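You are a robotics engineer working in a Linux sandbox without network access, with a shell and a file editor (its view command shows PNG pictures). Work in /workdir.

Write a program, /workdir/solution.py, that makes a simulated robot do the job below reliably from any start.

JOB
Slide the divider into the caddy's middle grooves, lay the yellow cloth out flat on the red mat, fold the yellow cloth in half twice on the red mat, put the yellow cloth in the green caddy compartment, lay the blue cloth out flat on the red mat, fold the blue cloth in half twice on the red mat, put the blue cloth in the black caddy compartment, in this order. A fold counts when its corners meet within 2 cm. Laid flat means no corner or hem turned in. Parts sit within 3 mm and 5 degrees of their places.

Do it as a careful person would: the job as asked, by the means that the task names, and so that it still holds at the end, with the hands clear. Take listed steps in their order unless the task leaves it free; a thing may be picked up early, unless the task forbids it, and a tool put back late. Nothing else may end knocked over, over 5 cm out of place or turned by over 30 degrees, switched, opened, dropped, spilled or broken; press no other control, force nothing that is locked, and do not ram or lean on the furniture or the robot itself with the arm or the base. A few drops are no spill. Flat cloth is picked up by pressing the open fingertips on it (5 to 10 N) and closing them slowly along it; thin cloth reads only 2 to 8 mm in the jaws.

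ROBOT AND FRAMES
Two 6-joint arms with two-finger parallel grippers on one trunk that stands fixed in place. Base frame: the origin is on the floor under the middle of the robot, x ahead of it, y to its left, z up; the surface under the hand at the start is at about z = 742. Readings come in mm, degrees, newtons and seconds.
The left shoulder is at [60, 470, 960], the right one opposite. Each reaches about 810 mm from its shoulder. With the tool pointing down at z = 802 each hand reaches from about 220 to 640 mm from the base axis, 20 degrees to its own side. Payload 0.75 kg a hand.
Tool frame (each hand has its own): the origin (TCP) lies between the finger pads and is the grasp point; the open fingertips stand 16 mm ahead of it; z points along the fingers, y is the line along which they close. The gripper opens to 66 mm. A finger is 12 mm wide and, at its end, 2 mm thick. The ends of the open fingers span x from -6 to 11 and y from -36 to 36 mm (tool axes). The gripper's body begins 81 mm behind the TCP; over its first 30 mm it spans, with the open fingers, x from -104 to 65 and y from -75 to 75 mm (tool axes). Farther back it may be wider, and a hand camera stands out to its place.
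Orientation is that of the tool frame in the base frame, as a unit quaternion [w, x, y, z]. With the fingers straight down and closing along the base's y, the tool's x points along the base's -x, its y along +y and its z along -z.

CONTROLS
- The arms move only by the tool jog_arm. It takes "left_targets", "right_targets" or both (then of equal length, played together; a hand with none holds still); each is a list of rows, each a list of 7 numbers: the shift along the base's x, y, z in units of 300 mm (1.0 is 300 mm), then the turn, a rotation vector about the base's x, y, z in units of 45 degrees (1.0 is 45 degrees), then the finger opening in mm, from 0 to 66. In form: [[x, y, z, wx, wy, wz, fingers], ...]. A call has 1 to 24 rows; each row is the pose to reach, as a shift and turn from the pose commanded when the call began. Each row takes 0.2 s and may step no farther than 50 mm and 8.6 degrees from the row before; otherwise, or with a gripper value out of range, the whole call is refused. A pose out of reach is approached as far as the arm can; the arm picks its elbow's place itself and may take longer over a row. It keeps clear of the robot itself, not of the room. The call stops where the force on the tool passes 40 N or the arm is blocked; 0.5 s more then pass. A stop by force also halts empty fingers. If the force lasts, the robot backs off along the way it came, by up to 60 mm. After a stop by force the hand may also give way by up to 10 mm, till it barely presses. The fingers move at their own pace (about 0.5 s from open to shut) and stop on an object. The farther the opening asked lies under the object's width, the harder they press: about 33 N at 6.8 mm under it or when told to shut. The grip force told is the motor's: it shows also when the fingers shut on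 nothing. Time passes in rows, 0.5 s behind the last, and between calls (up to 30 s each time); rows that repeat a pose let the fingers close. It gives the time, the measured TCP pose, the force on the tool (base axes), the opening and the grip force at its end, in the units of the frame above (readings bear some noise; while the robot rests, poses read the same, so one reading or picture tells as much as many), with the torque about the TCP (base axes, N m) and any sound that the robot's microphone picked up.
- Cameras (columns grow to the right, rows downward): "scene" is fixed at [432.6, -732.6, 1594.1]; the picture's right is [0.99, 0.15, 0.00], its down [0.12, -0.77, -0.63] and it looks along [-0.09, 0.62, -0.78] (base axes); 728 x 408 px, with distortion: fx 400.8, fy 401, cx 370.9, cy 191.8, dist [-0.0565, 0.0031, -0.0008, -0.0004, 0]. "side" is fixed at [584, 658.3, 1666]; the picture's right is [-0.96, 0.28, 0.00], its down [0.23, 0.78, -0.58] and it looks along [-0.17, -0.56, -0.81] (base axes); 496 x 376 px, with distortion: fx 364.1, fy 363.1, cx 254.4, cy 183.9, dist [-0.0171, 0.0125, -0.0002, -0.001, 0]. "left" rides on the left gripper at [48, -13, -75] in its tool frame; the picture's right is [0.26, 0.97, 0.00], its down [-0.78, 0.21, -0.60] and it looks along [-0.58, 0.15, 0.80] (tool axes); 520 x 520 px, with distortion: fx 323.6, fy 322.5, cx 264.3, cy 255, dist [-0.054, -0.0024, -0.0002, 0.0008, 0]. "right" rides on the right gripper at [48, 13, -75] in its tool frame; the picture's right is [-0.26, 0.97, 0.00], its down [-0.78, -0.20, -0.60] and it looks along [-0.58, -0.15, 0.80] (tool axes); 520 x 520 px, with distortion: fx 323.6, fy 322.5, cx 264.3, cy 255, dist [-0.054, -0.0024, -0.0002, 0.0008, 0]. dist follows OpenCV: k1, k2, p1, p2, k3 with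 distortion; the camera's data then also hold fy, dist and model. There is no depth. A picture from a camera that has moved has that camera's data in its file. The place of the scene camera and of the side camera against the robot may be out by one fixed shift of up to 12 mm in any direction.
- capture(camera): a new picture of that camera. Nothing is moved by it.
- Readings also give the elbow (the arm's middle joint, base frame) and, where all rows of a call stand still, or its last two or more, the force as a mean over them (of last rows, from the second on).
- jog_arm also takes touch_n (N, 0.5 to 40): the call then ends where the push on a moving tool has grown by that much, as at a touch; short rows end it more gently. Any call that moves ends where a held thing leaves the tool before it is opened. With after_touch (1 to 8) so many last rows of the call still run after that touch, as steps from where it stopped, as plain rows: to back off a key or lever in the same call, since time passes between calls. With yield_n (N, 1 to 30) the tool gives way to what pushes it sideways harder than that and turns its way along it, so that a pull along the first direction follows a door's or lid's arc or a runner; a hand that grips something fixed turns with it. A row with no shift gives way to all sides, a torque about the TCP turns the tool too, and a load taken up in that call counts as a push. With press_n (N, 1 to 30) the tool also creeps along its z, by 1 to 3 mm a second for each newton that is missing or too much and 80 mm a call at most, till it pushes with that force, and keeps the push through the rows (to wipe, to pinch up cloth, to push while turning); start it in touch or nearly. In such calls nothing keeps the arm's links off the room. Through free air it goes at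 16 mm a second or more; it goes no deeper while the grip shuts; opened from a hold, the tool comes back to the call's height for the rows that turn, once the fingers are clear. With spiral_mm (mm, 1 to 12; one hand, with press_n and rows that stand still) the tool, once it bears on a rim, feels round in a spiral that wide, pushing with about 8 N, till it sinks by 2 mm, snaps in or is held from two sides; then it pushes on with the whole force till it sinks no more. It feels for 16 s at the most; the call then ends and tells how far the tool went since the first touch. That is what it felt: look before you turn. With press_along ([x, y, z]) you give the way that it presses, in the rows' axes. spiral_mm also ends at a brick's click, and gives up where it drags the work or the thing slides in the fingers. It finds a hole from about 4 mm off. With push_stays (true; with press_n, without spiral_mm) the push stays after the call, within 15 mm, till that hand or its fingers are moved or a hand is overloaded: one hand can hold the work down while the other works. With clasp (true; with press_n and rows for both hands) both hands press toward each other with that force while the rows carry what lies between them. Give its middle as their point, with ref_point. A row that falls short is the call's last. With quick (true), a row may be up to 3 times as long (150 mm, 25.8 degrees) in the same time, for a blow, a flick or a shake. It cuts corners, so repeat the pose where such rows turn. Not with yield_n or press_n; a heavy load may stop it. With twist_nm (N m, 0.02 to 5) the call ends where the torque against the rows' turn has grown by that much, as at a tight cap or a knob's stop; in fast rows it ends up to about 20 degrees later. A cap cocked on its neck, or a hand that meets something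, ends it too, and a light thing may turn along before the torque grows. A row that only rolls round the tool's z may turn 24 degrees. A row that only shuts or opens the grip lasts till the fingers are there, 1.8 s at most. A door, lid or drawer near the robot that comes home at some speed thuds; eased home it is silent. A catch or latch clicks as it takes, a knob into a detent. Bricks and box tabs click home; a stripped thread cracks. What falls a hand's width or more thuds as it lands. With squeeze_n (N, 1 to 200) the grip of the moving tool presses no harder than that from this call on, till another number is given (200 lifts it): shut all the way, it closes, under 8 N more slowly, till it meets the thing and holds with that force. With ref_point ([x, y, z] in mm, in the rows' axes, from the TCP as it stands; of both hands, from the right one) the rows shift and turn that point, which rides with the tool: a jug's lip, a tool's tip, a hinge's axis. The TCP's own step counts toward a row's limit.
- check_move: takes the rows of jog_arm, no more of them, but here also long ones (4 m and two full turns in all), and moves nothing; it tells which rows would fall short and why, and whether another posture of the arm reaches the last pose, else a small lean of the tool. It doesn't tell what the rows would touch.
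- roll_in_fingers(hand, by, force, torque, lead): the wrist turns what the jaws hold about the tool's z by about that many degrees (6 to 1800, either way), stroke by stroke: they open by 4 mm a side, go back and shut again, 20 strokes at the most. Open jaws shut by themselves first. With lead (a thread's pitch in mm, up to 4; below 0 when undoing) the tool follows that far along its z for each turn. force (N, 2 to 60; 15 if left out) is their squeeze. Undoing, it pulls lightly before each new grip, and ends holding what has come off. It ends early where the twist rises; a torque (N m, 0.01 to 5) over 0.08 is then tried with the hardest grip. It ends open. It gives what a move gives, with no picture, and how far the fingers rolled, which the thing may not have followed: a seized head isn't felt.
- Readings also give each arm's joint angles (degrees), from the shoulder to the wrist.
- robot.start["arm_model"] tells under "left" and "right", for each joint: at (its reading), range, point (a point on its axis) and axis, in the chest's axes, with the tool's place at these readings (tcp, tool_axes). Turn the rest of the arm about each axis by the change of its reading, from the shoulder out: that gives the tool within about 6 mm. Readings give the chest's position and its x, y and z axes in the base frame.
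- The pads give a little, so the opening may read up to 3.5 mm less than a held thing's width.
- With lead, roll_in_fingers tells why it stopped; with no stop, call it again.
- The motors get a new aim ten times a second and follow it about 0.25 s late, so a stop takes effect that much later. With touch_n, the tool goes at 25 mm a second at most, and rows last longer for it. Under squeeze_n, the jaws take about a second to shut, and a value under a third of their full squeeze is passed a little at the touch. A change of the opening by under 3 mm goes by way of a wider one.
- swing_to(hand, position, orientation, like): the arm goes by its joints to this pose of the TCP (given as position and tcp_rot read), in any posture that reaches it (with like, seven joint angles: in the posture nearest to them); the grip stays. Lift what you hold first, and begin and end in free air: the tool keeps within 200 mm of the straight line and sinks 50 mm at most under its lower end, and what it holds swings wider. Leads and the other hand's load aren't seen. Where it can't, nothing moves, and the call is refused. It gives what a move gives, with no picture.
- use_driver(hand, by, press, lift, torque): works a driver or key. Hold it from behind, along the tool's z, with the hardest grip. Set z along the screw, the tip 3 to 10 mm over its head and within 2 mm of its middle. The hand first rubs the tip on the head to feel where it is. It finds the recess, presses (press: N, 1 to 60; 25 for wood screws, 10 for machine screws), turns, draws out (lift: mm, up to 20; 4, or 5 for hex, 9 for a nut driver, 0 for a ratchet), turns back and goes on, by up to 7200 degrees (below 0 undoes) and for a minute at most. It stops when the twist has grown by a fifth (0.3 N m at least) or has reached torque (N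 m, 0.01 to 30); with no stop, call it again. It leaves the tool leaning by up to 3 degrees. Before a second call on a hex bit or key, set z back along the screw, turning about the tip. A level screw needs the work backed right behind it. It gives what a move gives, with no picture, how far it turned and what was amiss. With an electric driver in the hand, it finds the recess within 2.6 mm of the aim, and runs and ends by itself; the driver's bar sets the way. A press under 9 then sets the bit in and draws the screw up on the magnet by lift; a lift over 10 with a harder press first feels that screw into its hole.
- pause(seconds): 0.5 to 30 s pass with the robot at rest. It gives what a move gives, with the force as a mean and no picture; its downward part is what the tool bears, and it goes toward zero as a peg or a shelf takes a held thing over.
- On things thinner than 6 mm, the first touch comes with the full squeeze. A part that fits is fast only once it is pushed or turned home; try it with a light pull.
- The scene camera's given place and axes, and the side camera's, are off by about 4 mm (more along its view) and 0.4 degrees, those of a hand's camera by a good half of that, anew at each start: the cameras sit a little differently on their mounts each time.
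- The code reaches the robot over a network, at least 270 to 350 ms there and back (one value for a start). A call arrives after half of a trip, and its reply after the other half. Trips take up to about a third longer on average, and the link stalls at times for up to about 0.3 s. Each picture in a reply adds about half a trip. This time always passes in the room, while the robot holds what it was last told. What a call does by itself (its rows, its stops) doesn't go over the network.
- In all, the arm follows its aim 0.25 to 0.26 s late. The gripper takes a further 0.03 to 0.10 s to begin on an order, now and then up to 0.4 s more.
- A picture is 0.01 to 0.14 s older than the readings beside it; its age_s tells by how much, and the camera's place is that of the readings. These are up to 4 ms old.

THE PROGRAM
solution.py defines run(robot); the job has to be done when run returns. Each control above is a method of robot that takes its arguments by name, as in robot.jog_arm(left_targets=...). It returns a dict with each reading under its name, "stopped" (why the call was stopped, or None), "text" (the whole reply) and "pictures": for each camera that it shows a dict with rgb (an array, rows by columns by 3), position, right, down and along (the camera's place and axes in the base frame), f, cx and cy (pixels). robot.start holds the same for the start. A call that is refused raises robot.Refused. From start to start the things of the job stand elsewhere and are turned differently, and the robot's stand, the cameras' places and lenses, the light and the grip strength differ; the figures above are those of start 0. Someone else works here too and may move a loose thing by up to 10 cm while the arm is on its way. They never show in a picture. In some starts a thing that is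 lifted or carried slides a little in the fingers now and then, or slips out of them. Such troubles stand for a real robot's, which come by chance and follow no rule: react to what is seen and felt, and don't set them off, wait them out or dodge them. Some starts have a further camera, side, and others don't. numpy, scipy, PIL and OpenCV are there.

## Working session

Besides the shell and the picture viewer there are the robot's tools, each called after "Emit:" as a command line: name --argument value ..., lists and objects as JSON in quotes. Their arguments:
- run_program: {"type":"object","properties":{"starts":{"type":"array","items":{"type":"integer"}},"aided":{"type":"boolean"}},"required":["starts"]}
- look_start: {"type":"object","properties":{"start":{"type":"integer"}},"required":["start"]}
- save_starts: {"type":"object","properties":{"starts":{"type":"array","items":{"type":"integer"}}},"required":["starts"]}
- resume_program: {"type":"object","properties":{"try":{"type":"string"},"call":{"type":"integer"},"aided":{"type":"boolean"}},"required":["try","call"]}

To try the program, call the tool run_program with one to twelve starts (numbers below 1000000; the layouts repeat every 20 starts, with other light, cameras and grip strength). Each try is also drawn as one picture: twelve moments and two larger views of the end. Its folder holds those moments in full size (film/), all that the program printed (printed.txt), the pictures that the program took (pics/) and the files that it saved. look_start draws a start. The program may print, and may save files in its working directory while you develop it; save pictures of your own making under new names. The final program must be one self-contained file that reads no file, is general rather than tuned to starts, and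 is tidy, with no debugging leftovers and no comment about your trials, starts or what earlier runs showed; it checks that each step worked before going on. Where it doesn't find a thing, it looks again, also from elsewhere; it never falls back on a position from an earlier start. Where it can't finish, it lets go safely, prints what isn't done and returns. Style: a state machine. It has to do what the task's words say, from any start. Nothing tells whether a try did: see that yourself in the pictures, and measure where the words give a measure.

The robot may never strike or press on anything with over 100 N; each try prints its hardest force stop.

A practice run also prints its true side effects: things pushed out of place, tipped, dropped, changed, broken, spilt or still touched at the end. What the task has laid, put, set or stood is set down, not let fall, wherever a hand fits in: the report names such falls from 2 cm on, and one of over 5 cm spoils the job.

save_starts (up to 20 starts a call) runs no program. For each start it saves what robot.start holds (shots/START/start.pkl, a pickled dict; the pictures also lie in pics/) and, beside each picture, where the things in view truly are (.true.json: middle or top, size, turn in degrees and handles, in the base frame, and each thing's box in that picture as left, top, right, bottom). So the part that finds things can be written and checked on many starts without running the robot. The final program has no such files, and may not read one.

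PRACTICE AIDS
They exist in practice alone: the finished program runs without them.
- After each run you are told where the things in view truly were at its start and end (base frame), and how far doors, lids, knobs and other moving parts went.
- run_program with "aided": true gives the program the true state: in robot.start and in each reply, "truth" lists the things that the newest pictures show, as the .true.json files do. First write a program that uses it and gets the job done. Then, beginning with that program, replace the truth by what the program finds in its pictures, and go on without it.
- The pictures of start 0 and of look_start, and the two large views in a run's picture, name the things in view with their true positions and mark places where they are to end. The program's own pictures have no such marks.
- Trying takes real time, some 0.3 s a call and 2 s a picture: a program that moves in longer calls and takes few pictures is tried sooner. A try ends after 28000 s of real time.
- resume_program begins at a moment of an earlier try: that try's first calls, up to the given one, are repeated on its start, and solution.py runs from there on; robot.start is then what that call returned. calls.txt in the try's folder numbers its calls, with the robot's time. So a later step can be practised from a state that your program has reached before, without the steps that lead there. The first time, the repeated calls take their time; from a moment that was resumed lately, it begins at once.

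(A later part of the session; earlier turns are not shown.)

```bash
cd /workdir && ls runs | tail -3 && wc -l src/* && cat dev/e21.py
```

```text
025_start177
025_start178
025_start179
   83 src/a_geometry.py
  228 src/b_view.py
  337 src/c_arm.py
  165 src/d1_cloth_sight.py
  135 src/d2_wood_sight.py
  223 src/e1_handling.py
   20 src/e2_machine.py
  186 src/e3_divider_job.py
  521 src/f_cloth_job.py
   59 src/g_job.py
 1957 total
def closeups(job, spot, z, views, tag):
    rig = job.rig
    for yaw, tilt, dist in views:
        if not rig.move({'right': rig.arms['right'].aiming(at(spot, z), yaw, tilt, dist)}):
            snap(rig, ['right'], 'closeup %s %.0f %.0f %.0f' % (tag, spot[0], spot[1], z))
_once = ClothJob.check_once
def check_once(self):
    out = _once(self)
    if out == 'bare_hem' and self.bared == 0:
        tips = Folded(self.chart).tips
        for k in (2, 1): closeups(self, tips[k], 745, [(90, 15, 170)], 'once')
    return out
ClothJob.check_once = check_once
_check = ClothJob.check_twice
def check_twice(self):
    out = _check(self)
    if self.chart.area > 3000: closeups(self, Folded(self.chart).tips[1], 747, [(45, 8, 175), (45, 48, 160)], 'twice')
    return out
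ClothJob.check_twice = check_twice
_stowed = ClothJob.check_stowed
def check_stowed(self):
    out = _stowed(self)
    if self.chart.area > 3000:
        tips = Folded(self.chart).tips; self.tipsnote = tips
        closeups(self, tips[0], 752, [(-30, 5, 200), (-45, 30, 190)], 'stowed')
    return 'done' if out == 'fetch' else out
ClothJob.check_stowed = check_stowed
_fold = ClothJob.fold_once
COUNT = [0]
def fold_once(self):
    k = K + 5 * COUNT[0]; COUNT[0] += 1
    V.update(bare=[16, 12, 20][k % 3], shift=[0, 4][k // 3 % 2]); self.note = (V['bare'], V['shift'])
    return _fold(self)
ClothJob.fold_once = fold_once
_pinch = pinch
def pinch(rig, poses, shifts=None, press=7, within=None):
    out = _pinch(rig, poses, shifts, press, within)
    say('PINCH', STATE[0], out, [(h, rig.opening(h), rig.squeeze(h), (rig.pose(h).tip - poses[h].tip).round(1).tolist()) for h in poses])
    if re.search('fold|stow|hem', STATE[0]): snap(rig, list(poses), 'shut')
    return out
_move = Rig.move
def wrapped(rig, ways, step=44.0, rest=0, **k):
    out = _move(rig, ways, step, rest, **k)
    if rest and re.search('twice|stow', STATE[0]): snap(rig, list(rig.fixed), 'hang')
    return out
Rig.move = wrapped
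def experiment(robot):
    global CLOCK, K; CLOCK = 400; K = start_number(robot) % 12
    Job.STEPS = {k: Job.STEPS[k] for k in ('set_divider', 'stow_blue' if K >= 6 else 'stow_yellow')}
    _run(robot)
```

```bash
cd /workdir && cat src/f_cloth_job.py
```

```text
# ---------------------------------------------------------------- the work on one cloth

PINCH_TRIES = ((0.3, 7), (1.3, 10), (-1.0, 10))


def lookout(rig, mat, hand, x=10, y=205, z=1025, yaw=127):
    """A pose high on the hand's own side of the mat, its camera looking inward."""
    side = SIDE[hand]
    return rig.arms[hand].leaning(at(mat.world([x, y * side]), z), mat.yaw - yaw * side, grip=OPEN)


class ClothJob(Machine):
    FIRST = "inspect"
    LIMITS = dict(inspect=70, search=5, fetch=5, take_any=16, draw_out=30, take_tail=44, take_neighbour=24, smooth=18,
                  unroll=18, pull=18, press_corner=18, fold_once=8, check_once=8, bare_hem=14, take_hem=16, fold_twice=8,
                  check_twice=12, peel=8, stow=6, check_stowed=4)
    PACKET = np.array([392.0, -25.0])

    def __init__(self, rig, mat, caddy, colour, side):
        self.rig, self.mat, self.caddy, self.colour, self.side = rig, mat, caddy, colour, side
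        self.views, self.chart = [], None
        self.missed = []
        self.holder, self.last, self.smoothed, self.slid, self.pressed, self.bared = None, None, 0, 0, 0, 0
        self.cornered, self.drawn, self.crease = False, 0, None
        self.lies = {}
        self.lane = mat.origin[1] / 2

    @property
    def compartment(self):
        return self.caddy.world([self.side * Caddy.COMPARTMENT, 0])

    # -- looking

    def see(self, poses, fixed=False):
        for hand in poses:
            self.rig.untangle(hand)
        self.rig.move(poses)
        self.views = [self.rig.look(hand, self.mat) for hand in poses]
        self.views += [self.rig.look(camera) for camera in self.rig.fixed if fixed]
        self.chart = Chart(self.mat, self.colour, self.views)
        return self.chart.area > 3000

    def see_mat(self):
        return self.see({hand: lookout(self.rig, self.mat, hand) for hand in HANDS})

    def see_packet(self):
        place = Frame(self.PACKET, self.mat.yaw)
        return self.see({hand: lookout(self.rig, place, hand, 0, 150, 930, 90) for hand in HANDS})

    def is_on_mat(self):
        return (np.abs(self.mat.local(self.chart.outline()[0])) < MAT_HALF + 3).all()

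    def is_spread(self):
        """Whether the cloth lies flat on the mat, the tips of its corners apart."""
        quad = Quad(self.chart)
        return (self.is_on_mat() and quad.free > 0.85 and quad.sides.min() > CLOTH - 8
                and self.chart.area > 0.975 * CLOTH ** 2 and quad.missing.max() < 20 and quad.wavy < 8)

    def best_corner(self, hand, cost, reach=38):
        def total(corner):
            return corner.doubt + cost(corner) + 1.5 * sum(length(corner.tip - tip) < 25 for tip in self.missed)

        corners = [corner for corner in self.chart.corners(reach)
                   if corner_pinch(self.rig, hand, corner, corner.inward, OPEN, 0) is not None]
        return min(corners, key=total, default=None)

    def near_corners(self):
        """The two ends of the hem nearest to the robot, if the cloth lies mostly open."""
        if self.chart.area < 0.56 * CLOTH ** 2:
            return None
        corners = self.chart.corners()
        ends = {hand: min(corners, key=lambda corner: length(corner.tip - spot) + 4 * corner.doubt)
                for hand, spot in zip(HANDS, Quad(self.chart).corners)}
        return ends if 200 < length(ends["left"].tip - ends["right"].tip) < CLOTH + 35 else None

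    # -- taking hold

    def take(self, corners, closings, opening, turn_by, depth):
        """Pinch corners, aiming again from just above them. Gives whether all are held."""
        rig, hands = self.rig, list(corners)

        def aim(hand, attempt):
            corner = corners[hand]
            closing = closings[hand] if attempt < 2 else left_of(closings[hand]) + closings[hand]
            pose = corner_pinch(rig, hand, corner, closing, opening, turn_by, depth + 5 * attempt)
            if pose and length(pose.lean) > 8:
                return corner_pinch(rig, hand, corner, closing, opening, turn_by, depth + 5 * attempt + 4) or pose
            return pose

        def spaced(poses):
            return apart(rig, poses) if len(poses) > 1 else poses

        for attempt, (tilt, press) in enumerate(PINCH_TRIES):
            aims = {hand: aim(hand, attempt) for hand in corners}
            if None in aims.values() or rig.move({hand: viewing(pose) for hand, pose in spaced(aims).items()}):
                break
            closer = Chart(self.mat, self.colour, self.views + [rig.look(hand, self.mat) for hand in corners])
            if closer.area < 3000:
                break
            for hand, corner in corners.items():
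                again = min(closer.corners(corner.reach), default=corner,
                            key=lambda other: length(other.tip - corner.tip) + 4 * other.doubt)
                corners[hand] = again if length(again.tip - corner.tip) < (40 if attempt else 25) else corner
            if any(np.linalg.norm(closer.outline()[0] - corner.tip, axis=1).min() > 15 for corner in corners.values()):
                break
            aims = spaced({hand: aim(hand, attempt) or pose for hand, pose in aims.items()})
            self.lies.update({hand: heading(corner.inward) - aims[hand].yaw for hand, corner in corners.items()})
            if pinch(rig, {hand: tilted(pose, toward(rig.arms[hand].radial(pose.tip)), tilt)
                           for hand, pose in aims.items()}, press=press):
                self.missed = []
                return True
            corners = {hand: corner for hand, corner in corners.items() if not rig.holds(hand)}
            unpinch(rig, dict.fromkeys(corners, np.zeros(2)), opening)
        self.missed += [corner.tip for corner in corners.values()]
        let_go(rig, [hand for hand in hands if rig.holds(hand)], opening)
        return False

    def take_along_hem(self, hand, corner, opening, turn_by, depth):
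        longer = max(corner.runs, key=lambda end: length(end - corner.tip))
        return self.take({hand: corner}, {hand: unit(longer - corner.tip)}, opening, turn_by, depth)

    def start_again(self):
        let_go(self.rig, [hand for hand in HANDS if self.rig.arms[hand].grip == 0], OPEN, MAT_Z + 18)
        return "inspect"

    def held_gap(self):
        return length(self.rig.pose("left").tip - self.rig.pose("right").tip)

    # -- states

    def inspect(self):
        if not (self.see_mat() and self.is_on_mat()):
            self.views += [self.rig.look(camera) for camera in self.rig.fixed]
            rough = Chart(self.mat, self.colour, self.views)
            x, y = self.mat.local(rough.middle) if rough.area > 3000 else (30, 320)
            self.chart = rough
            if y > 150:
                self.see({"left": lookout(self.rig, self.mat, "left", x - 20, y + 60, 1025, 90)}, fixed=True)
            if self.chart.area < 3000:
                return "search"
        last, self.last, share = self.last, None, self.chart.area / CLOTH ** 2
        if self.is_spread():
            return "press_corner" if Quad(self.chart).missing.max() > 6.5 and self.pressed < 4 else "fold_once"
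        if last == "smooth" and share > 0.7:
            return "unroll"
        if last in ("unroll", "press_corner") and share > 0.88:
            return "pull"
        if last == "pull" and share > 0.93 and self.slid < 2:
            return "unroll"
        return "smooth" if self.smoothed < 4 and self.near_corners() else "take_any"

    def search(self):
        """Look for the cloth farther off, on both sides."""
        rig = self.rig
        x, y = 90 * toward(135 * self.visits["search"]) + [0, 340]
        if self.see({"left": lookout(rig, self.mat, "left", x, y, 1060, 70)}, fixed=True):
            return "fetch"
        caddy, self.views = see_caddy(rig, self.mat, self.caddy, self.visits["search"] - 1)
        self.caddy = caddy or self.caddy
        self.chart = Chart(self.caddy, self.colour, self.views, Caddy.FLOOR + 3)
        return "fetch" if self.chart.area > 3000 else "inspect"

    def fetch(self):
        """Pinch the cloth wherever there is room for the fingers, and bring it to the middle of the mat."""
        rig, chart = self.rig, self.chart
        spots = chart.mat.world(np.argwhere(chart.mask) + chart.LOW)
        local = np.abs(self.caddy.local(spots))
        room = np.minimum(np.abs((Caddy.HALF - local).min(axis=1)), np.where(local[:, 1] < 140, local[:, 0], 99))
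        depth = ndimage.distance_transform_edt(chart.mask)[chart.mask]
        spot = spots[np.argmax(np.minimum(depth, 45) - 3 * np.maximum(45 - room, 0) - spots[:, 0] / 50)]
        hand = "left" if self.mat.local(spot)[1] > 0 else "right"
        pose = pinch_at(rig, hand, spot, toward(rig.arms[hand].radial(spot) + 90), PINCH + 8, z=Caddy.FLOOR + 4)
        if pose and not rig.move({hand: pose.but(by=120 * UP)}) and pinch(rig, {hand: pose}, press=9):
            far, near = self.mat.world([20, -SIDE[hand] * 20]), self.mat.world([-60, SIDE[hand] * 70])
            rig.move({hand: [Pose(at(xy, z), pose.yaw, grip=0) for xy, z in
                             ((spot, 1080), (far, 1080), (far, 950), (near, 790))]}, step=36)
        return self.start_again()

    def take_any(self):
        """Take the corner that looks most like a true one, lying flat."""
        self.holder = "left" if self.mat.local(self.chart.middle)[1] > 30 else "right"

        points = self.chart.outline()[0]

        def cost(corner):
            """A point with the whole diagonal behind it is a true corner, whatever its shape."""
            sure = np.linalg.norm(points - corner.tip, axis=1).max() > 1.2 * CLOTH
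            hem = min(max(length(end - corner.tip) for end in corner.runs), 100)
            return length(corner.tip - self.mat.origin) / 200 - hem / 100 - sure * (0.8 * corner.doubt + 1)

        corner = self.best_corner(self.holder, cost, 17)
        if corner is None:
            return "fetch"
        self.smoothed, self.drawn, self.cornered = 0, 0, False
        self.note = (self.mat.local(corner.tip).round().tolist(), round(corner.doubt, 1))
        turn_by = wrap(heading(np.subtract(*self.trail())) - heading(corner.inward))
        face_down = 180 * (abs(turn_by) > 163)
        if not self.take_along_hem(self.holder, corner, PINCH, wrap(turn_by + face_down), 12):
            return "inspect"
        self.lies[self.holder] += face_down
        return "draw_out"

    def trail(self):
        """Where the holding hand begins and ends when it draws the cloth out."""
        side, y = SIDE[self.holder], 0.6 * self.mat.origin[1]
        return np.array([265, y - side * 170]), np.array([620, y + side * 130])

    def draw_out(self):
        """Let the cloth hang from one hand and draw it over the mat, so that a corner trails behind."""
        rig, hand, (start, end) = self.rig, self.holder, self.trail()
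        now, radial = rig.pose(hand), rig.arms[hand].radial((start + end) / 2)
        yaw = heading(start - end) - self.lies[hand] + (0, 30, -30)[self.drawn % 3]
        yaw = radial + np.clip(wrap(yaw - radial), -140, 140)
        hang = 400 if self.cornered or self.drawn % 2 == 0 else 300
        here = now.tip[:2]
        way = [Pose(at(here, 980), now.yaw, grip=0), Pose(at((here + start) / 2, 1215), yaw, grip=0),
               Pose(at(start, 1215), yaw, grip=0)]
        fall = [Pose(at(start + share * (end - start), MAT_Z + height), yaw, grip=0)
                for share, height in ((0.1, hang + 18), (0.75, 0.6 * hang), (1, 108))]
        self.drawn += 1
        ways = {hand: way, OTHER[hand]: rig.way_aside(OTHER[hand])[1:] if rig.pose(OTHER[hand]).tip[2] > 880 else
                rig.way_aside(OTHER[hand])}
        if rig.move(ways):
            return self.start_again()
        if self.visits["draw_out"] > 1:
            shake(rig, hand)
        rig.pause(3.5)
        return self.start_again() if rig.move({hand: fall}, step=32) or not rig.holds(hand) else "take_tail"

    def tail(self):
        """The point of the cloth that lies farthest from the holding hand, and the way to it."""
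        points, anchor = self.chart.outline()[0], self.rig.pose(self.holder).tip[:2]
        end = points[np.linalg.norm(points - anchor, axis=1).argmax()]
        return end, end - anchor

    def take_tail(self):
        """Take the trailing corner if it lies flat. Held by two opposite corners, the cloth is laid as a triangle."""
        rig, hand, anchor = self.rig, OTHER[self.holder], self.rig.pose(self.holder).tip[:2]
        spot = np.array([0.62, 0.38]) @ self.trail()

        def cost(corner):
            return (length(self.tail()[1]) - length(corner.tip - anchor)) / 15

        for distance in (350, 300):
            if not self.see({hand: rig.arms[hand].aiming(at(spot, MAT_Z), -SIDE[hand] * 130, 8, distance)}, fixed=True):
                return self.start_again()
            spot = self.tail()[0]
            if self.views[0].inside(self.views[0].project(at(spot, MAT_Z)), 45).all():
                break
        corner, farthest = self.best_corner(hand, cost), length(self.tail()[1])
        self.note = corner and (round(corner.doubt, 1), round(cost(corner), 1), round(farthest))
        bearable = 4.5 if farthest > 328 else 0.7 + 0.6 * self.drawn
        if corner is None or corner.doubt + cost(corner) > bearable or len(self.missed) > 1:
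            self.missed = []
            return "draw_out" if self.drawn < 4 else self.start_again()
        nearer = min(corner.edges, key=lambda edge: edge[0])
        if not self.take({hand: corner}, {hand: nearer}, PINCH, -SIDE[hand] * 100, 14):
            return "take_tail"
        opposite = farthest > (270 if self.cornered else 290)
        if opposite and not lay(rig, np.array([282, self.mat.origin[1] + 20]), 90, self.held_gap() + 10, 205, 320):
            return self.start_again()
        let_go(rig, [self.holder], OPEN, MAT_Z + (4 if opposite else 20))
        self.holder, self.cornered, self.drawn = hand, True, 0
        return "take_neighbour" if opposite else "draw_out"

    def take_neighbour(self):
        """Take the trailing tip, which is a corner next to the held one, and lay the cloth open."""
        hand, anchor = OTHER[self.holder], self.rig.pose(self.holder).tip[:2]
        if not self.see({hand: lookout(self.rig, self.mat, hand, 30, 130, 1010, 110)}, fixed=True):
            return self.start_again()

        def outer_hem(corner):
            return max(corner.runs, key=lambda end: unit(end - corner.tip) @ unit(corner.tip - anchor)) - corner.tip

        def cost(corner):
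            fits = corner.tip[0] - anchor[0] > 150 and 200 < length(corner.tip - anchor) < CLOTH + 10
            return (length(outer_hem(corner)) < 90) * 0.7 + (not fits) * 9 - (corner.tip[0] - anchor[0] - 200) / 100

        corner = self.best_corner(hand, cost)
        if corner is None or corner.doubt + cost(corner) > 5 or len(self.missed) > 2:
            self.missed = []
            return "draw_out"
        turn_by = wrap(90 - heading(SIDE[hand] * (corner.tip - anchor)))
        if not (self.take({hand: corner}, {hand: unit(outer_hem(corner))}, PINCH, turn_by, 14)
                if length(outer_hem(corner)) >= 90 else self.take_along_hem(hand, corner, PINCH, turn_by, 14)):
            return "take_neighbour"
        return self.lay_open()

    def lay_open(self):
        span = np.clip(self.held_gap(), CLOTH - 2 * PINCH + 20, CLOTH - 24)
        lay(self.rig, np.array([598, self.lane]), 90, span, 255, -345)
        self.smoothed = 0
        return self.start_again()

    def smooth(self):
        """Lift the cloth by its near hem and draw it flat."""
        corners = self.near_corners()
        hem = corners["left"].tip - corners["right"].tip
        self.smoothed += 1
        if not self.take(corners, dict.fromkeys(HANDS, left_of(unit(hem))), PINCH, wrap(90 - heading(hem)), 12):
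            return "inspect"
        if not lay(self.rig, np.array([284, self.lane]), 90, self.held_gap() + 6, 240, 330):
            return self.start_again()
        let_go(self.rig, HANDS, PINCH + 12)
        self.last, self.slid, self.pressed = "smooth", 0, 0
        return "inspect"

    def shortfall(self):
        """By how much the cloth is shorter than it should be from its near hem to its far one."""
        quad = Quad(self.chart)
        lines = np.linspace(quad.corners[0], quad.corners[1], 31)[1:-1]
        steps = np.arange(-40, 360)[:, None] * unit(quad.middles[2] - quad.middles[0])
        return CLOTH - min(self.chart.covers(start + steps).sum() for start in lines[1:-1])

    def slide_by_side(self, side, distance):
        """Slide the cloth by two of its corners, outward over the side between them."""
        shape = Folded(self.chart)
        outward = -shape.inwards[side]
        along = left_of(outward)
        ends = [(shape.tips[side] + 22 * along - 15 * outward, distance * outward - 8 * along),
                (shape.tips[(side + 1) % 4] - 22 * along - 15 * outward, distance * outward + 8 * along)]
        ends.sort(key=lambda end: -end[0][1])
        sweep(self.rig, *({hand: end[k] for hand, end in zip(HANDS, ends)} for k in (0, 1)))

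    def unroll(self):
        """Slide the cloth away from its tucked hem, which clings to the mat and rolls out."""
        room = 640 - self.chart.outline()[0][:, 0].max()
        self.slide_by_side(2, max(min(2 * self.shortfall() + 10, room), 20))
        self.last, self.slid = "unroll", self.slid + 1
        return "inspect"

    def pull(self):
        """Slide the cloth back, which draws the last wrinkles out."""
        reaches = self.chart.outline()[0][:, 0]
        wanted = max(2 * self.shortfall() + 10, reaches.max() - self.mat.origin[0] - MAT_HALF[0] + 30)
        self.slide_by_side(0, max(min(wanted, reaches.min() - 265), 20))
        self.last = "pull"
        return "inspect"

    def press_corner(self):
        """Press a corner flat whose tip curls up, first at its root and then at its end."""
        quad = Quad(self.chart)
        self.last, self.pressed = "press_corner", self.pressed + 1
        worst = quad.missing.argmax()
        inward = unit(self.chart.middle - quad.corners[worst])
        self.note = int(worst), quad.missing.round().tolist()
        press_flat(self.rig, "right" if worst in (1, 2) else "left",
                   [quad.corners[worst] + depth * inward for depth in (quad.missing[worst] + 5, 6)], inward)
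        return "inspect"

    def look_closer(self, poses):
        """Look from just above some pinches. Gives whether the cloth still lies as before."""
        rig = self.rig
        if rig.move({hand: [pose.but(by=at((0, SIDE[hand] * max(0, 130 - SIDE[hand] * pose.tip[1]) * (len(poses) - 1)), 150)),
                            pose.but(by=100 * UP)] for hand, pose in poses.items()}):
            return False
        views = [rig.look(hand, self.mat) for hand in poses]
        stayed = not Chart(self.mat, self.colour, views).has_left(self.chart)
        self.views += views
        self.chart = Chart(self.mat, self.colour, self.views)
        return stayed and self.chart.area > 3000

    def pinch_surely(self, poses, within, nudge=(0, 0)):
        """Pinch, and pinch again a little farther on with a hand that has missed. Gives whether all hold."""
        rig = self.rig
        for attempt, (tilt, press) in enumerate(PINCH_TRIES):
            pinch(rig, {hand: tilted(pose.but(by=attempt * at(nudge, 0)), toward(rig.arms[hand].radial(pose.tip)), tilt)
                        for hand, pose in poses.items()}, press=press, within=within)
            poses = {hand: pose for hand, pose in poses.items() if not (rig.holds(hand) and rig.opening(hand) < 7)}
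            if not poses:
                return True
            unpinch(rig, dict.fromkeys(poses, np.zeros(2)), PINCH)
        return False

    def fold_once(self):
        """Lift the cloth by the ends of its middle line, and lay the hanging halves down together."""
        rig = self.rig

        def aim():
            _, right, _, left = Quad(self.chart).middles
            inward = unit(left - right)
            poses = {hand: line_pinch(rig, hand, end + 1.5 * left_of(inward) - 12 * SIDE[hand] * inward, -SIDE[hand] * inward)
                     for hand, end in zip(HANDS, (left, right))}
            return None if None in poses.values() else poses

        poses = aim()
        if poses is None:
            self.last = "unroll"
            return "pull"
        if not (self.look_closer(poses) and self.pinch_surely(aim() or poses, 3.0)
                and lay(rig, np.array([430, 80]), 0, self.held_gap() + 18, 124, 185, 20)):
            return self.start_again()
        let_go(rig, HANDS, 22, MAT_Z + 11, (0, 14))
        self.bared = 0
        return "check_once"

    def check_once(self):
        if not self.see_mat():
            return "inspect"
        shape = Folded(self.chart)
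        self.note = [Folded(Chart(self.mat, self.colour, [view])).sides[::2].round().tolist() for view in self.views]
        if shape.sides[::2].max() > 200 or shape.sides[1::2].min() < 250:
            return "inspect"
        return "bare_hem" if shape.sides[::2].max() < 165 and shape.sides[1::2].min() > 280 else "peel"

    def hem(self):
        """The middle of the halved cloth's open side, and the way from there to the middle of its crease."""
        _, hem, _, crease = Folded(self.chart).middles
        return hem, unit(crease - hem)

    def bare_hem(self):
        """Slide the middle of the upper hem back a little, so that the lower one can be pinched."""
        hem, inward = self.hem()
        self.crease = Folded(self.chart).middles[3] + V['shift'] * left_of(inward)
        self.bared += 1
        sweep(self.rig, {"right": hem + (6 + 10 * self.bared) * inward}, {"right": V['bare'] * inward})
        return "take_hem"

    def take_hem(self):
        """Pinch the lower hem and lift it a little, to see that no cloth stays on the mat under it."""
        rig = self.rig

        def aim():
            hem, inward = self.hem()
            return line_pinch(rig, "right", hem + V['inset'] * inward + V['shift'] * left_of(inward), inward)

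        pose = aim()
        if pose is None or not self.look_closer({"right": pose}):
            return "check_once"
        pose, (hem, inward) = aim() or pose, self.hem()
        if self.pinch_surely({"right": pose}, 2.0, 2 * inward):
            now = rig.pose("right")
            rig.move({"right": now.but(lean=29 * inward).with_tip_at(at(now.tip[:2] + V['push'] * inward, MAT_Z + 42))}, step=15)
            under = hem + np.mgrid[10:28, -12:12].T.reshape(-1, 2) @ [inward, left_of(inward)]
            left = Chart(self.mat, self.colour, [rig.look("right")]).covers(under).mean()
            self.note = round(left, 2), rig.opening("right")
            if rig.holds("right") and left < 0.2:
                return "fold_twice"
            rig.move({"right": now}, step=15)
            unpinch(rig, {"right": np.zeros(2)}, PINCH)
        return "check_once" if self.bared < 3 else "peel"

    def fold_twice(self):
        """Lift the halved cloth by its crease too, and lay it down as before."""
        rig, held = self.rig, self.rig.pose("right")
        inward = unit(held.tip[:2] - self.crease)

        def aim():
            points = self.chart.outline()[0]
            edge = points[np.linalg.norm(points - self.crease, axis=1).argmin()]
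            spot = self.crease + ((edge - self.crease) @ inward + V['crease']) * inward
            pose = line_pinch(rig, "left", spot, inward, camera_inside=True)
            return pose and {"left": apart(rig, {"left": pose, "right": held}, ["left"])["left"]}

        poses = aim()
        if poses is None or rig.move({"left": [poses["left"].but(by=at(-away * inward, height))
                                               for away, height in ((120, 140), (5, 100))]}):
            return self.start_again()
        self.chart = Chart(self.mat, self.colour, [rig.look("left", self.mat)])
        if not (self.chart.area > 3000 and self.pinch_surely(aim() or poses, 2.5)
                and lay(rig, self.PACKET + [74, 0], 90, self.held_gap() + V['span'], 124, -V['travel'], 10, 1)):
            return self.start_again()
        let_go(rig, HANDS, 22, MAT_Z + 12, (14, 0))
        return "check_twice"

    def check_twice(self):
        if not self.see_packet():
            return "inspect"
        return "stow" if Folded(self.chart).sides.max() < 164 and self.chart.area < 24000 else "peel"

    def peel(self):
        """Take a badly folded cloth by its top corner, to open it again."""
        if not self.see_mat():
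            return "inspect"
        spot = Folded(self.chart).tips[1]
        corner = self.best_corner("right", lambda corner: length(corner.tip - spot) / 15)
        if corner is None or not self.take({"right": corner}, {"right": toward(0)}, PINCH, 0, 22):
            return "inspect"
        self.holder, self.cornered, self.drawn, self.smoothed = "right", True, 0, 0
        return "draw_out"

    def stow(self):
        """Lift the packet by the middle of its last crease, and lay it into the compartment."""
        rig, shape = self.rig, Folded(self.chart)
        rig.park("left")
        self.caddy = see_caddy(rig, self.mat, self.caddy)[0] or self.caddy
        edge, inward, way = shape.middles[2], shape.inwards[2], toward(-90 + wrap(self.caddy.yaw, 180))
        turn_by = wrap(heading(way) - heading(-inward))
        pose = edge_pinch(rig, "right", edge, inward, 36, 7, turn_by)
        if pose is None or rig.move({"right": viewing(pose)}):
            return "inspect"
        if Chart(self.mat, self.colour, [rig.look("right", self.mat)]).has_left(self.chart):
            return "check_twice"
        if not pinch(rig, {"right": pose}, {"right": inward * (pose.grip / 2 + 4)}):
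            let_go(rig, ["right"], PINCH)
            return "check_twice"
        now = rig.pose("right")

        def station(along, height, tilt=0):
            tip = at(self.compartment + along * way, Caddy.FLOOR + height)
            return Pose(tip, now.yaw + turn_by, -tilt * way, 0).with_tip_at(tip)

        rig.move({"right": [now.but(by=at(inward * 25, 90), lean=(0, 0)), now.but(by=at(inward * 50, 190), lean=(0, 0)),
                            station(-120, 190)]}, step=34, rest=2)
        if rig.holds("right"):
            rig.move({"right": [station(-120, 145), station(-65, 122), station(0, 60, 10), station(40, 24, 20),
                                station(56, 14, 20)]}, step=22)
        let_go(rig, ["right"], 26, Caddy.FLOOR + 12 if rig.holds("right") else np.inf, 8 * way)
        return "check_stowed"

    def check_stowed(self):
        rig = self.rig
        rig.move({"right": rig.pose("right").but(by=60 * UP, grip=OPEN)})
        rig.move({"right": rig.arms["right"].aiming(at(self.compartment - [0, 25], Caddy.FLOOR), 90, -2, 380)})
        self.views = [rig.look("right")]
        self.chart = Chart(self.caddy, self.colour, self.views, Caddy.FLOOR + 4)
        if self.chart.area < 3000:
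            return "inspect"
        return "done" if Folded(self.chart).sides.max() < 175 and self.chart.area > 17000 else "fetch"
```

```bash
cd /workdir && cat src/e1_handling.py src/e2_machine.py src/g_job.py
```

```text
# ---------------------------------------------------------------- pinching and laying cloth

CLOTH = 296.0
PINCH = 48.0
DOWN = [0, 0, -1]


def pinch_at(rig, hand, xy, closing, opening, turn_by=0.0, z=MAT_Z):
    """The pose for a pinch there that leaves the wrist room to turn by so much, or None."""
    arm = rig.arms[hand]
    liked = arm.radial(xy) - np.clip(turn_by / 2, -70, 70)
    off = wrap(heading(closing) + 90 - liked, 180)
    for yaw in (liked + off, liked + off - math.copysign(180, off)):
        pose = arm.leaning(at(xy, z + 1), yaw, level=True, grip=opening)
        if pose and arm.within_turn(xy, yaw) == yaw and (
                not rig.holds(OTHER[hand]) or rig.clearance({hand: pose}) > 5):
            return pose
    return None


def tilted(pose, way, degrees):
    """The pose with the fingertip on that side lower than the other."""
    closing = unit(pose.matrix[:2, 1])
    return pose.but(lean=pose.lean - degrees * closing * np.sign(closing @ way)).with_tip_at(pose.tip)


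def edge_pinch(rig, hand, edge, inward, bite, tilt, turn_by=0.0):
    """A pinch with one fingertip on the mat, which takes all the layers at an edge, or None."""
    opening = bite + 13
    pose = pinch_at(rig, hand, edge + inward * (bite - opening / 2), inward, opening, turn_by)
    return pose and tilted(pose, -inward, tilt)


def corner_pinch(rig, hand, corner, closing, opening, turn_by, depth=12.0):
    """A pinch so deep inside a corner, along a hem or the diagonal, as near to a direction as the arm can do it."""
    angle = math.radians(np.clip(corner.angle, 20, 170))
    choices = [(corner.tip + corner.inward * depth * min(1 / math.sin(angle / 2), 2.0), corner.inward)]
    for k, hem in enumerate(corner.edges):
        inside = left_of(hem) * (1 - 2 * k)
        choices.append((corner.tip + depth * inside + hem * (depth + np.clip(depth / math.tan(angle), 0, 18)), hem))
    poses = (pinch_at(rig, hand, outer + way * opening / 2, way, opening, turn_by)
             for outer, way in sorted(choices, key=lambda choice: -abs(choice[1] @ closing)))
    return next((pose for pose in poses if pose is not None), None)


def viewing(pose):
    """The pose drawn back so that its camera sees the place of the pinch."""
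    return pose.but(by=pose.matrix @ [25, 0, -115])


def apart(rig, poses, free=HANDS):
    """Two hands' poses, the free ones leaning about their level fingertips until the grippers are clear of each other."""
    for lean in range(0, 32, 2):
        leaning = dict(poses)
        for hand in free:
            pose, way = poses[hand], toward(poses[hand].yaw)
            way = way * np.sign(way @ (poses[OTHER[hand]].tip - pose.tip)[:2])
            leaning[hand] = pose.but(lean=pose.lean + lean * way).with_tip_at(pose.tip)
        if rig.clearance(leaning) > 18:
            break
    return leaning


def line_pinch(rig, hand, spot, inward, camera_inside=False):
    """A pinch across a line at one of its ends, or None."""
    arm, tip = rig.arms[hand], at(spot, MAT_Z + 1)
    pose = Pose(tip, heading(inward) + 180 * camera_inside, grip=PINCH).with_tip_at(tip)
    lean = arm.least_lean(arm.read_of(pose), inward, 38)
    if lean is None:
        return None
    return pose.but(lean=(lean + min(lean, 2)) * inward).with_tip_at(tip + at(inward, 0.3) * min(lean, 5))


def touch_down(rig, poses):
    """Set the fingertips on the cloth, making up for the arm's lag on the last stretch."""
    if rig.move({hand: pose.but(by=22 * UP) for hand, pose in poses.items()}, step=36):
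        return False
    misses = {hand: (pose.tip - rig.pose(hand).tip) * [1, 1, 0] for hand, pose in poses.items()}
    if max(map(length, misses.values())) > 16:
        return False
    for share in (0.7, 0.3, 0):
        if rig.move({hand: pose.but(by=UP + share * misses[hand]) for hand, pose in poses.items()}, step=12):
            return False
        poses = {hand: pose for hand, pose in poses.items() if rig.pose(hand).tip[2] > pose.tip[2] + 7}
        if not poses:
            break
    return True


def pressed_lag(rig, hand, shift):
    """By how much pressing fingertips stay behind in a shift: only the turn of the whole arm lags."""
    sideways = toward(rig.arms[hand].radial(rig.pose(hand).position) + 90)
    return 14 * sideways * np.clip(sideways @ shift / 6, -1, 1)


def sweep(rig, spots, shifts):
    """Press the shut fingertips on the cloth and slide them, which takes its top layer along."""
    poses = {}
    for hand, spot in spots.items():
        outermost = max(spot, spot + shifts[hand], key=lambda xy: length(xy - rig.arms[hand].shoulder[:2]))
        pose = rig.arms[hand].leaning(at(outermost, MAT_Z + 1), -SIDE[hand] * 60, grip=3.0)
        if pose is None:
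            return
        poses[hand] = pose.with_tip_at(at(spot, MAT_Z + 1))
    if rig.move({hand: pose.but(by=70 * UP) for hand, pose in poses.items()}) or not touch_down(rig, poses):
        return
    count = max(math.ceil(max(map(length, shifts.values())) / 9), 4)
    steps = [(0, 0)] * 3 + [(k / count, min(k / 2, 1)) for k in range(1, count + 1)] + [(1, 1), (1, 0.3)]
    rig.jog({hand: [rig.read(hand).but(by=at(share * shift + lead * pressed_lag(rig, hand, shift), 0)) for share, lead in steps]
             for hand, shift in shifts.items()}, press_n=4, press_along=DOWN)
    rig.move({hand: rig.pose(hand).but(by=70 * UP) for hand in poses})


V = dict(bare=16, inset=-1.5, crease=3, span=8, push=5, shift=0, travel=220)


def press_flat(rig, hand, spots, across):
    """Press the shut fingertips on some spots in turn, which takes a curl out of the cloth."""
    poses = [pinch_at(rig, hand, spot, across, 3.0) for spot in spots]
    if None in poses or rig.move({hand: poses[0].but(by=70 * UP)}):
        return
    for pose in poses:
        if touch_down(rig, {hand: pose}):
            rig.jog({hand: [rig.read(hand)] * 10}, press_n=8, press_along=DOWN)
    rig.move({hand: rig.pose(hand).but(by=70 * UP)})


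def press_exactly(rig, poses, press, within):
    """Press the fingertips on the cloth, and set them down anew until they are near enough to their places."""
    aims = dict(poses)
    for _ in range(4):
        if not touch_down(rig, aims):
            return False
        rig.jog({hand: [rig.read(hand)] * 6 for hand in aims}, press_n=press, press_along=DOWN)
        misses = {hand: (poses[hand].tip - rig.pose(hand).tip) * [1, 1, 0] for hand in aims}
        aims = {hand: aim.but(by=0.7 * misses[hand]) for hand, aim in aims.items() if length(misses[hand]) > within}
        if not aims:
            break
    return True


def pinch(rig, poses, shifts=None, press=7, within=None):
    """Press the open fingertips on the cloth and close them, shifting meanwhile. Gives whether all hold it."""
    if not (press_exactly(rig, poses, press, within) if within else touch_down(rig, poses)):
        return False
    rows = {}
    for hand, pose in poses.items():
        shift = (shifts or {}).get(hand, np.zeros(2))
        lag = pressed_lag(rig, hand, shift)
        rows[hand] = [rig.read(hand).but(grip=pose.grip * (1 - share), by=at(share * shift + min(3 * share, 1) * lag, 0))
                      for share in np.r_[np.zeros(4 if within else 6), np.arange(1, 7) / 6, 1, 1]]
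    rig.jog(rows, press_n=press, press_along=DOWN, squeeze_n=40)
    if any(rig.opening(hand) > 7 for hand in poses):
        rig.jog({hand: [rig.read(hand)] * 2 for hand in poses}, press_n=7, press_along=DOWN)
    for _ in range(2):
        slack = [hand for hand in poses if rig.opening(hand) > (5 if rig.squeeze(hand) > 15 else 0.6)]
        if slack:
            rig.jog({hand: [rig.read(hand).but(grip=grip) for grip in (rig.opening(hand) + 1.5, 0, 0)] for hand in slack})
    return all(map(rig.holds, poses))


def unpinch(rig, shifts, opening):
    """Open the fingers while they press and slide, which draws the pinched ridge flat, and lift them."""
    shares = (0, 0, 0.2, 0.4, 0.6, 0.8, 1, 1)
    rig.jog({hand: [rig.read(hand).but(grip=opening * share, by=at(shift * share, 0)) for share in shares]
             for hand, shift in shifts.items()}, press_n=6, press_along=DOWN)
    rig.move({hand: rig.pose(hand).but(by=50 * UP) for hand in shifts})


def lay(rig, end, chord, span, hang, travel, tilt=0.0, tilt_out=0.0):
    """Let the cloth hang between both hands, and lay it down by drawing it along to an end.

    The line from the right hand to the left turns to the heading chord. A travel above zero goes
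    to the left of that line. The hem lands on a gentle slope, so that it trails. Gives whether
    both hands still hold.
    """
    now = {hand: rig.pose(hand) for hand in HANDS}
    line = (now["left"].tip - now["right"].tip)[:2]
    middle = now["right"].tip[:2] + line / 2
    turn_by = wrap(chord - heading(line))
    path = travel * toward(chord + 90)
    start = end - path

    def poses(spot, height, turned, gap, tilted):
        pair = {}
        for hand, arm in rig.arms.items():
            tip = at(spot + SIDE[hand] * toward(heading(line) + turned * turn_by) * gap / 2, MAT_Z + height)
            back = tilted * tilt * unit(path) * (1 if path @ toward(arm.radial(tip)) < 0 else tilt_out)
            pair[hand] = Pose(tip, arm.within_turn(tip, now[hand].yaw + turned * turn_by), -back, 0).with_tip_at(tip)
        return apart(rig, pair)

    rise = [(middle, 100, 0.1, np.clip(length(line), span - 25, span) - 6, 0), ((middle + start) / 2, hang + 60, 0.7, span - 8, 0),
            (start, hang + 35, 1, span - 6, 0)]
    landed = 1 - (hang - 50) / abs(travel)
    fall = [(start + share * path, height, 1, span - 4, share) for share, height in ((landed, hang - 40), (1, 11))]
    for stations, step, rest in ((rise, 40, 2), (fall, 20 + hang / 18, 0)):
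        pairs = [poses(*station) for station in stations]
        stopped = rig.move({hand: [pair[hand] for pair in pairs] for hand in HANDS}, step, rest)
        if stopped or not all(map(rig.holds, HANDS)):
            return False
    return True


def shake(rig, hand):
    """Shake the folds out of a hanging cloth."""
    now = rig.read(hand)
    rig.jog({hand: [now.but(by=height * UP) for height in (80, 80, -40, 80, 80, -40, 80, 80, -40, 80, 0, 0)]}, quick=True)


def let_go(rig, hands, opening, z=MAT_Z + 4, away=(0.0, 0.0)):
    """Bring the fingertips down to a height, open them, and draw them out of the cloth."""
    ways = {}
    for hand in hands:
        now = rig.pose(hand)
        upright = now.but(lean=(0, 0)) if now.tip[2] > z + 60 and rig.clearance({}) > 90 else now
        down = upright.with_tip_at(at(now.tip, min(z, now.tip[2])))
        opened = down.but(grip=opening)
        ways[hand] = [down, opened, opened, opened.but(by=at(away, 0) - 20 * down.matrix[:, 2]),
                      opened.but(by=at(away, 30) - 45 * down.matrix[:, 2])]
    if ways and rig.move(ways, step=36):
        rig.jog({hand: [rig.read(hand).but(grip=opening, by=height * UP) for height in (0, 0, 0, 25, 50)] for hand in hands})


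# ---------------------------------------------------------------- state machines

class Machine:
    """States are methods that give the name of the next state; each may be entered only so often."""

    FIRST = None
    LIMITS = {}

    def work(self):
        """Gives whether the machine came to its goal."""
        self.visits = dict.fromkeys(self.LIMITS, 0)
        state = self.FIRST
        while state != "done":
            self.visits[state] += 1
            if self.visits[state] > self.LIMITS[state]:
                return False
            state = getattr(self, state)()
        return True


# ---------------------------------------------------------------- the whole job

class Job(Machine):
    FIRST = "find_mat"
    LIMITS = dict(find_mat=5, set_divider=1, stow_yellow=1, stow_blue=1, give_up=0)
    STEPS = dict(set_divider="sliding the divider into the caddy's middle grooves",
                 stow_yellow="laying out, folding and stowing the yellow cloth",
                 stow_blue="laying out, folding and stowing the blue cloth")

    def __init__(self, rig):
        self.rig = rig
        self.mat = self.caddy = self.green_side = None
        self.to_do = dict(self.STEPS)

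    def after(self, state, worked):
        if not worked:
            return "give_up"
        del self.to_do[state]
        return next(iter(self.to_do), "done")

    def find_mat(self):
        rig, attempt = self.rig, self.visits["find_mat"] - 1
        if attempt:
            rig.move({hand: Pose([380, side * (640 - 120 * attempt), 1060], -side * (45 + 15 * attempt))
                      for hand, side in SIDE.items()})
        mats = [find_mat(rig.picture(camera)) for camera in (HANDS if attempt > 1 else rig.fixed)]
        mats = [mat for mat in mats if mat]
        if not mats:
            return "find_mat"
        self.mat = Frame(np.mean([mat.origin for mat in mats], axis=0), np.mean([mat.yaw for mat in mats]))
        rig.calibrate(self.mat)
        return "set_divider"

    def set_divider(self):
        job = DividerJob(self.rig, self.mat)
        worked = job.work()
        self.caddy, self.green_side = job.caddy, job.green_side
        return self.after("set_divider", worked)

    def stow_yellow(self):
        return self.after("stow_yellow", ClothJob(self.rig, self.mat, self.caddy, "yellow", self.green_side).work())

    def stow_blue(self):
        return self.after("stow_blue", ClothJob(self.rig, self.mat, self.caddy, "blue", -self.green_side).work())


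def run(robot):
    rig = Rig(robot)
    job = Job(rig)
    try:
        job.work()
    except robot.Refused as refusal:
        print("A move was refused:", refusal)
    let_go(rig, [hand for hand in HANDS if rig.arms[hand].grip == 0], OPEN)
    for hand in HANDS:
        rig.park(hand)
    print("Not done: " + "; ".join(job.to_do.values()) if job.to_do else "The job is done.")
```

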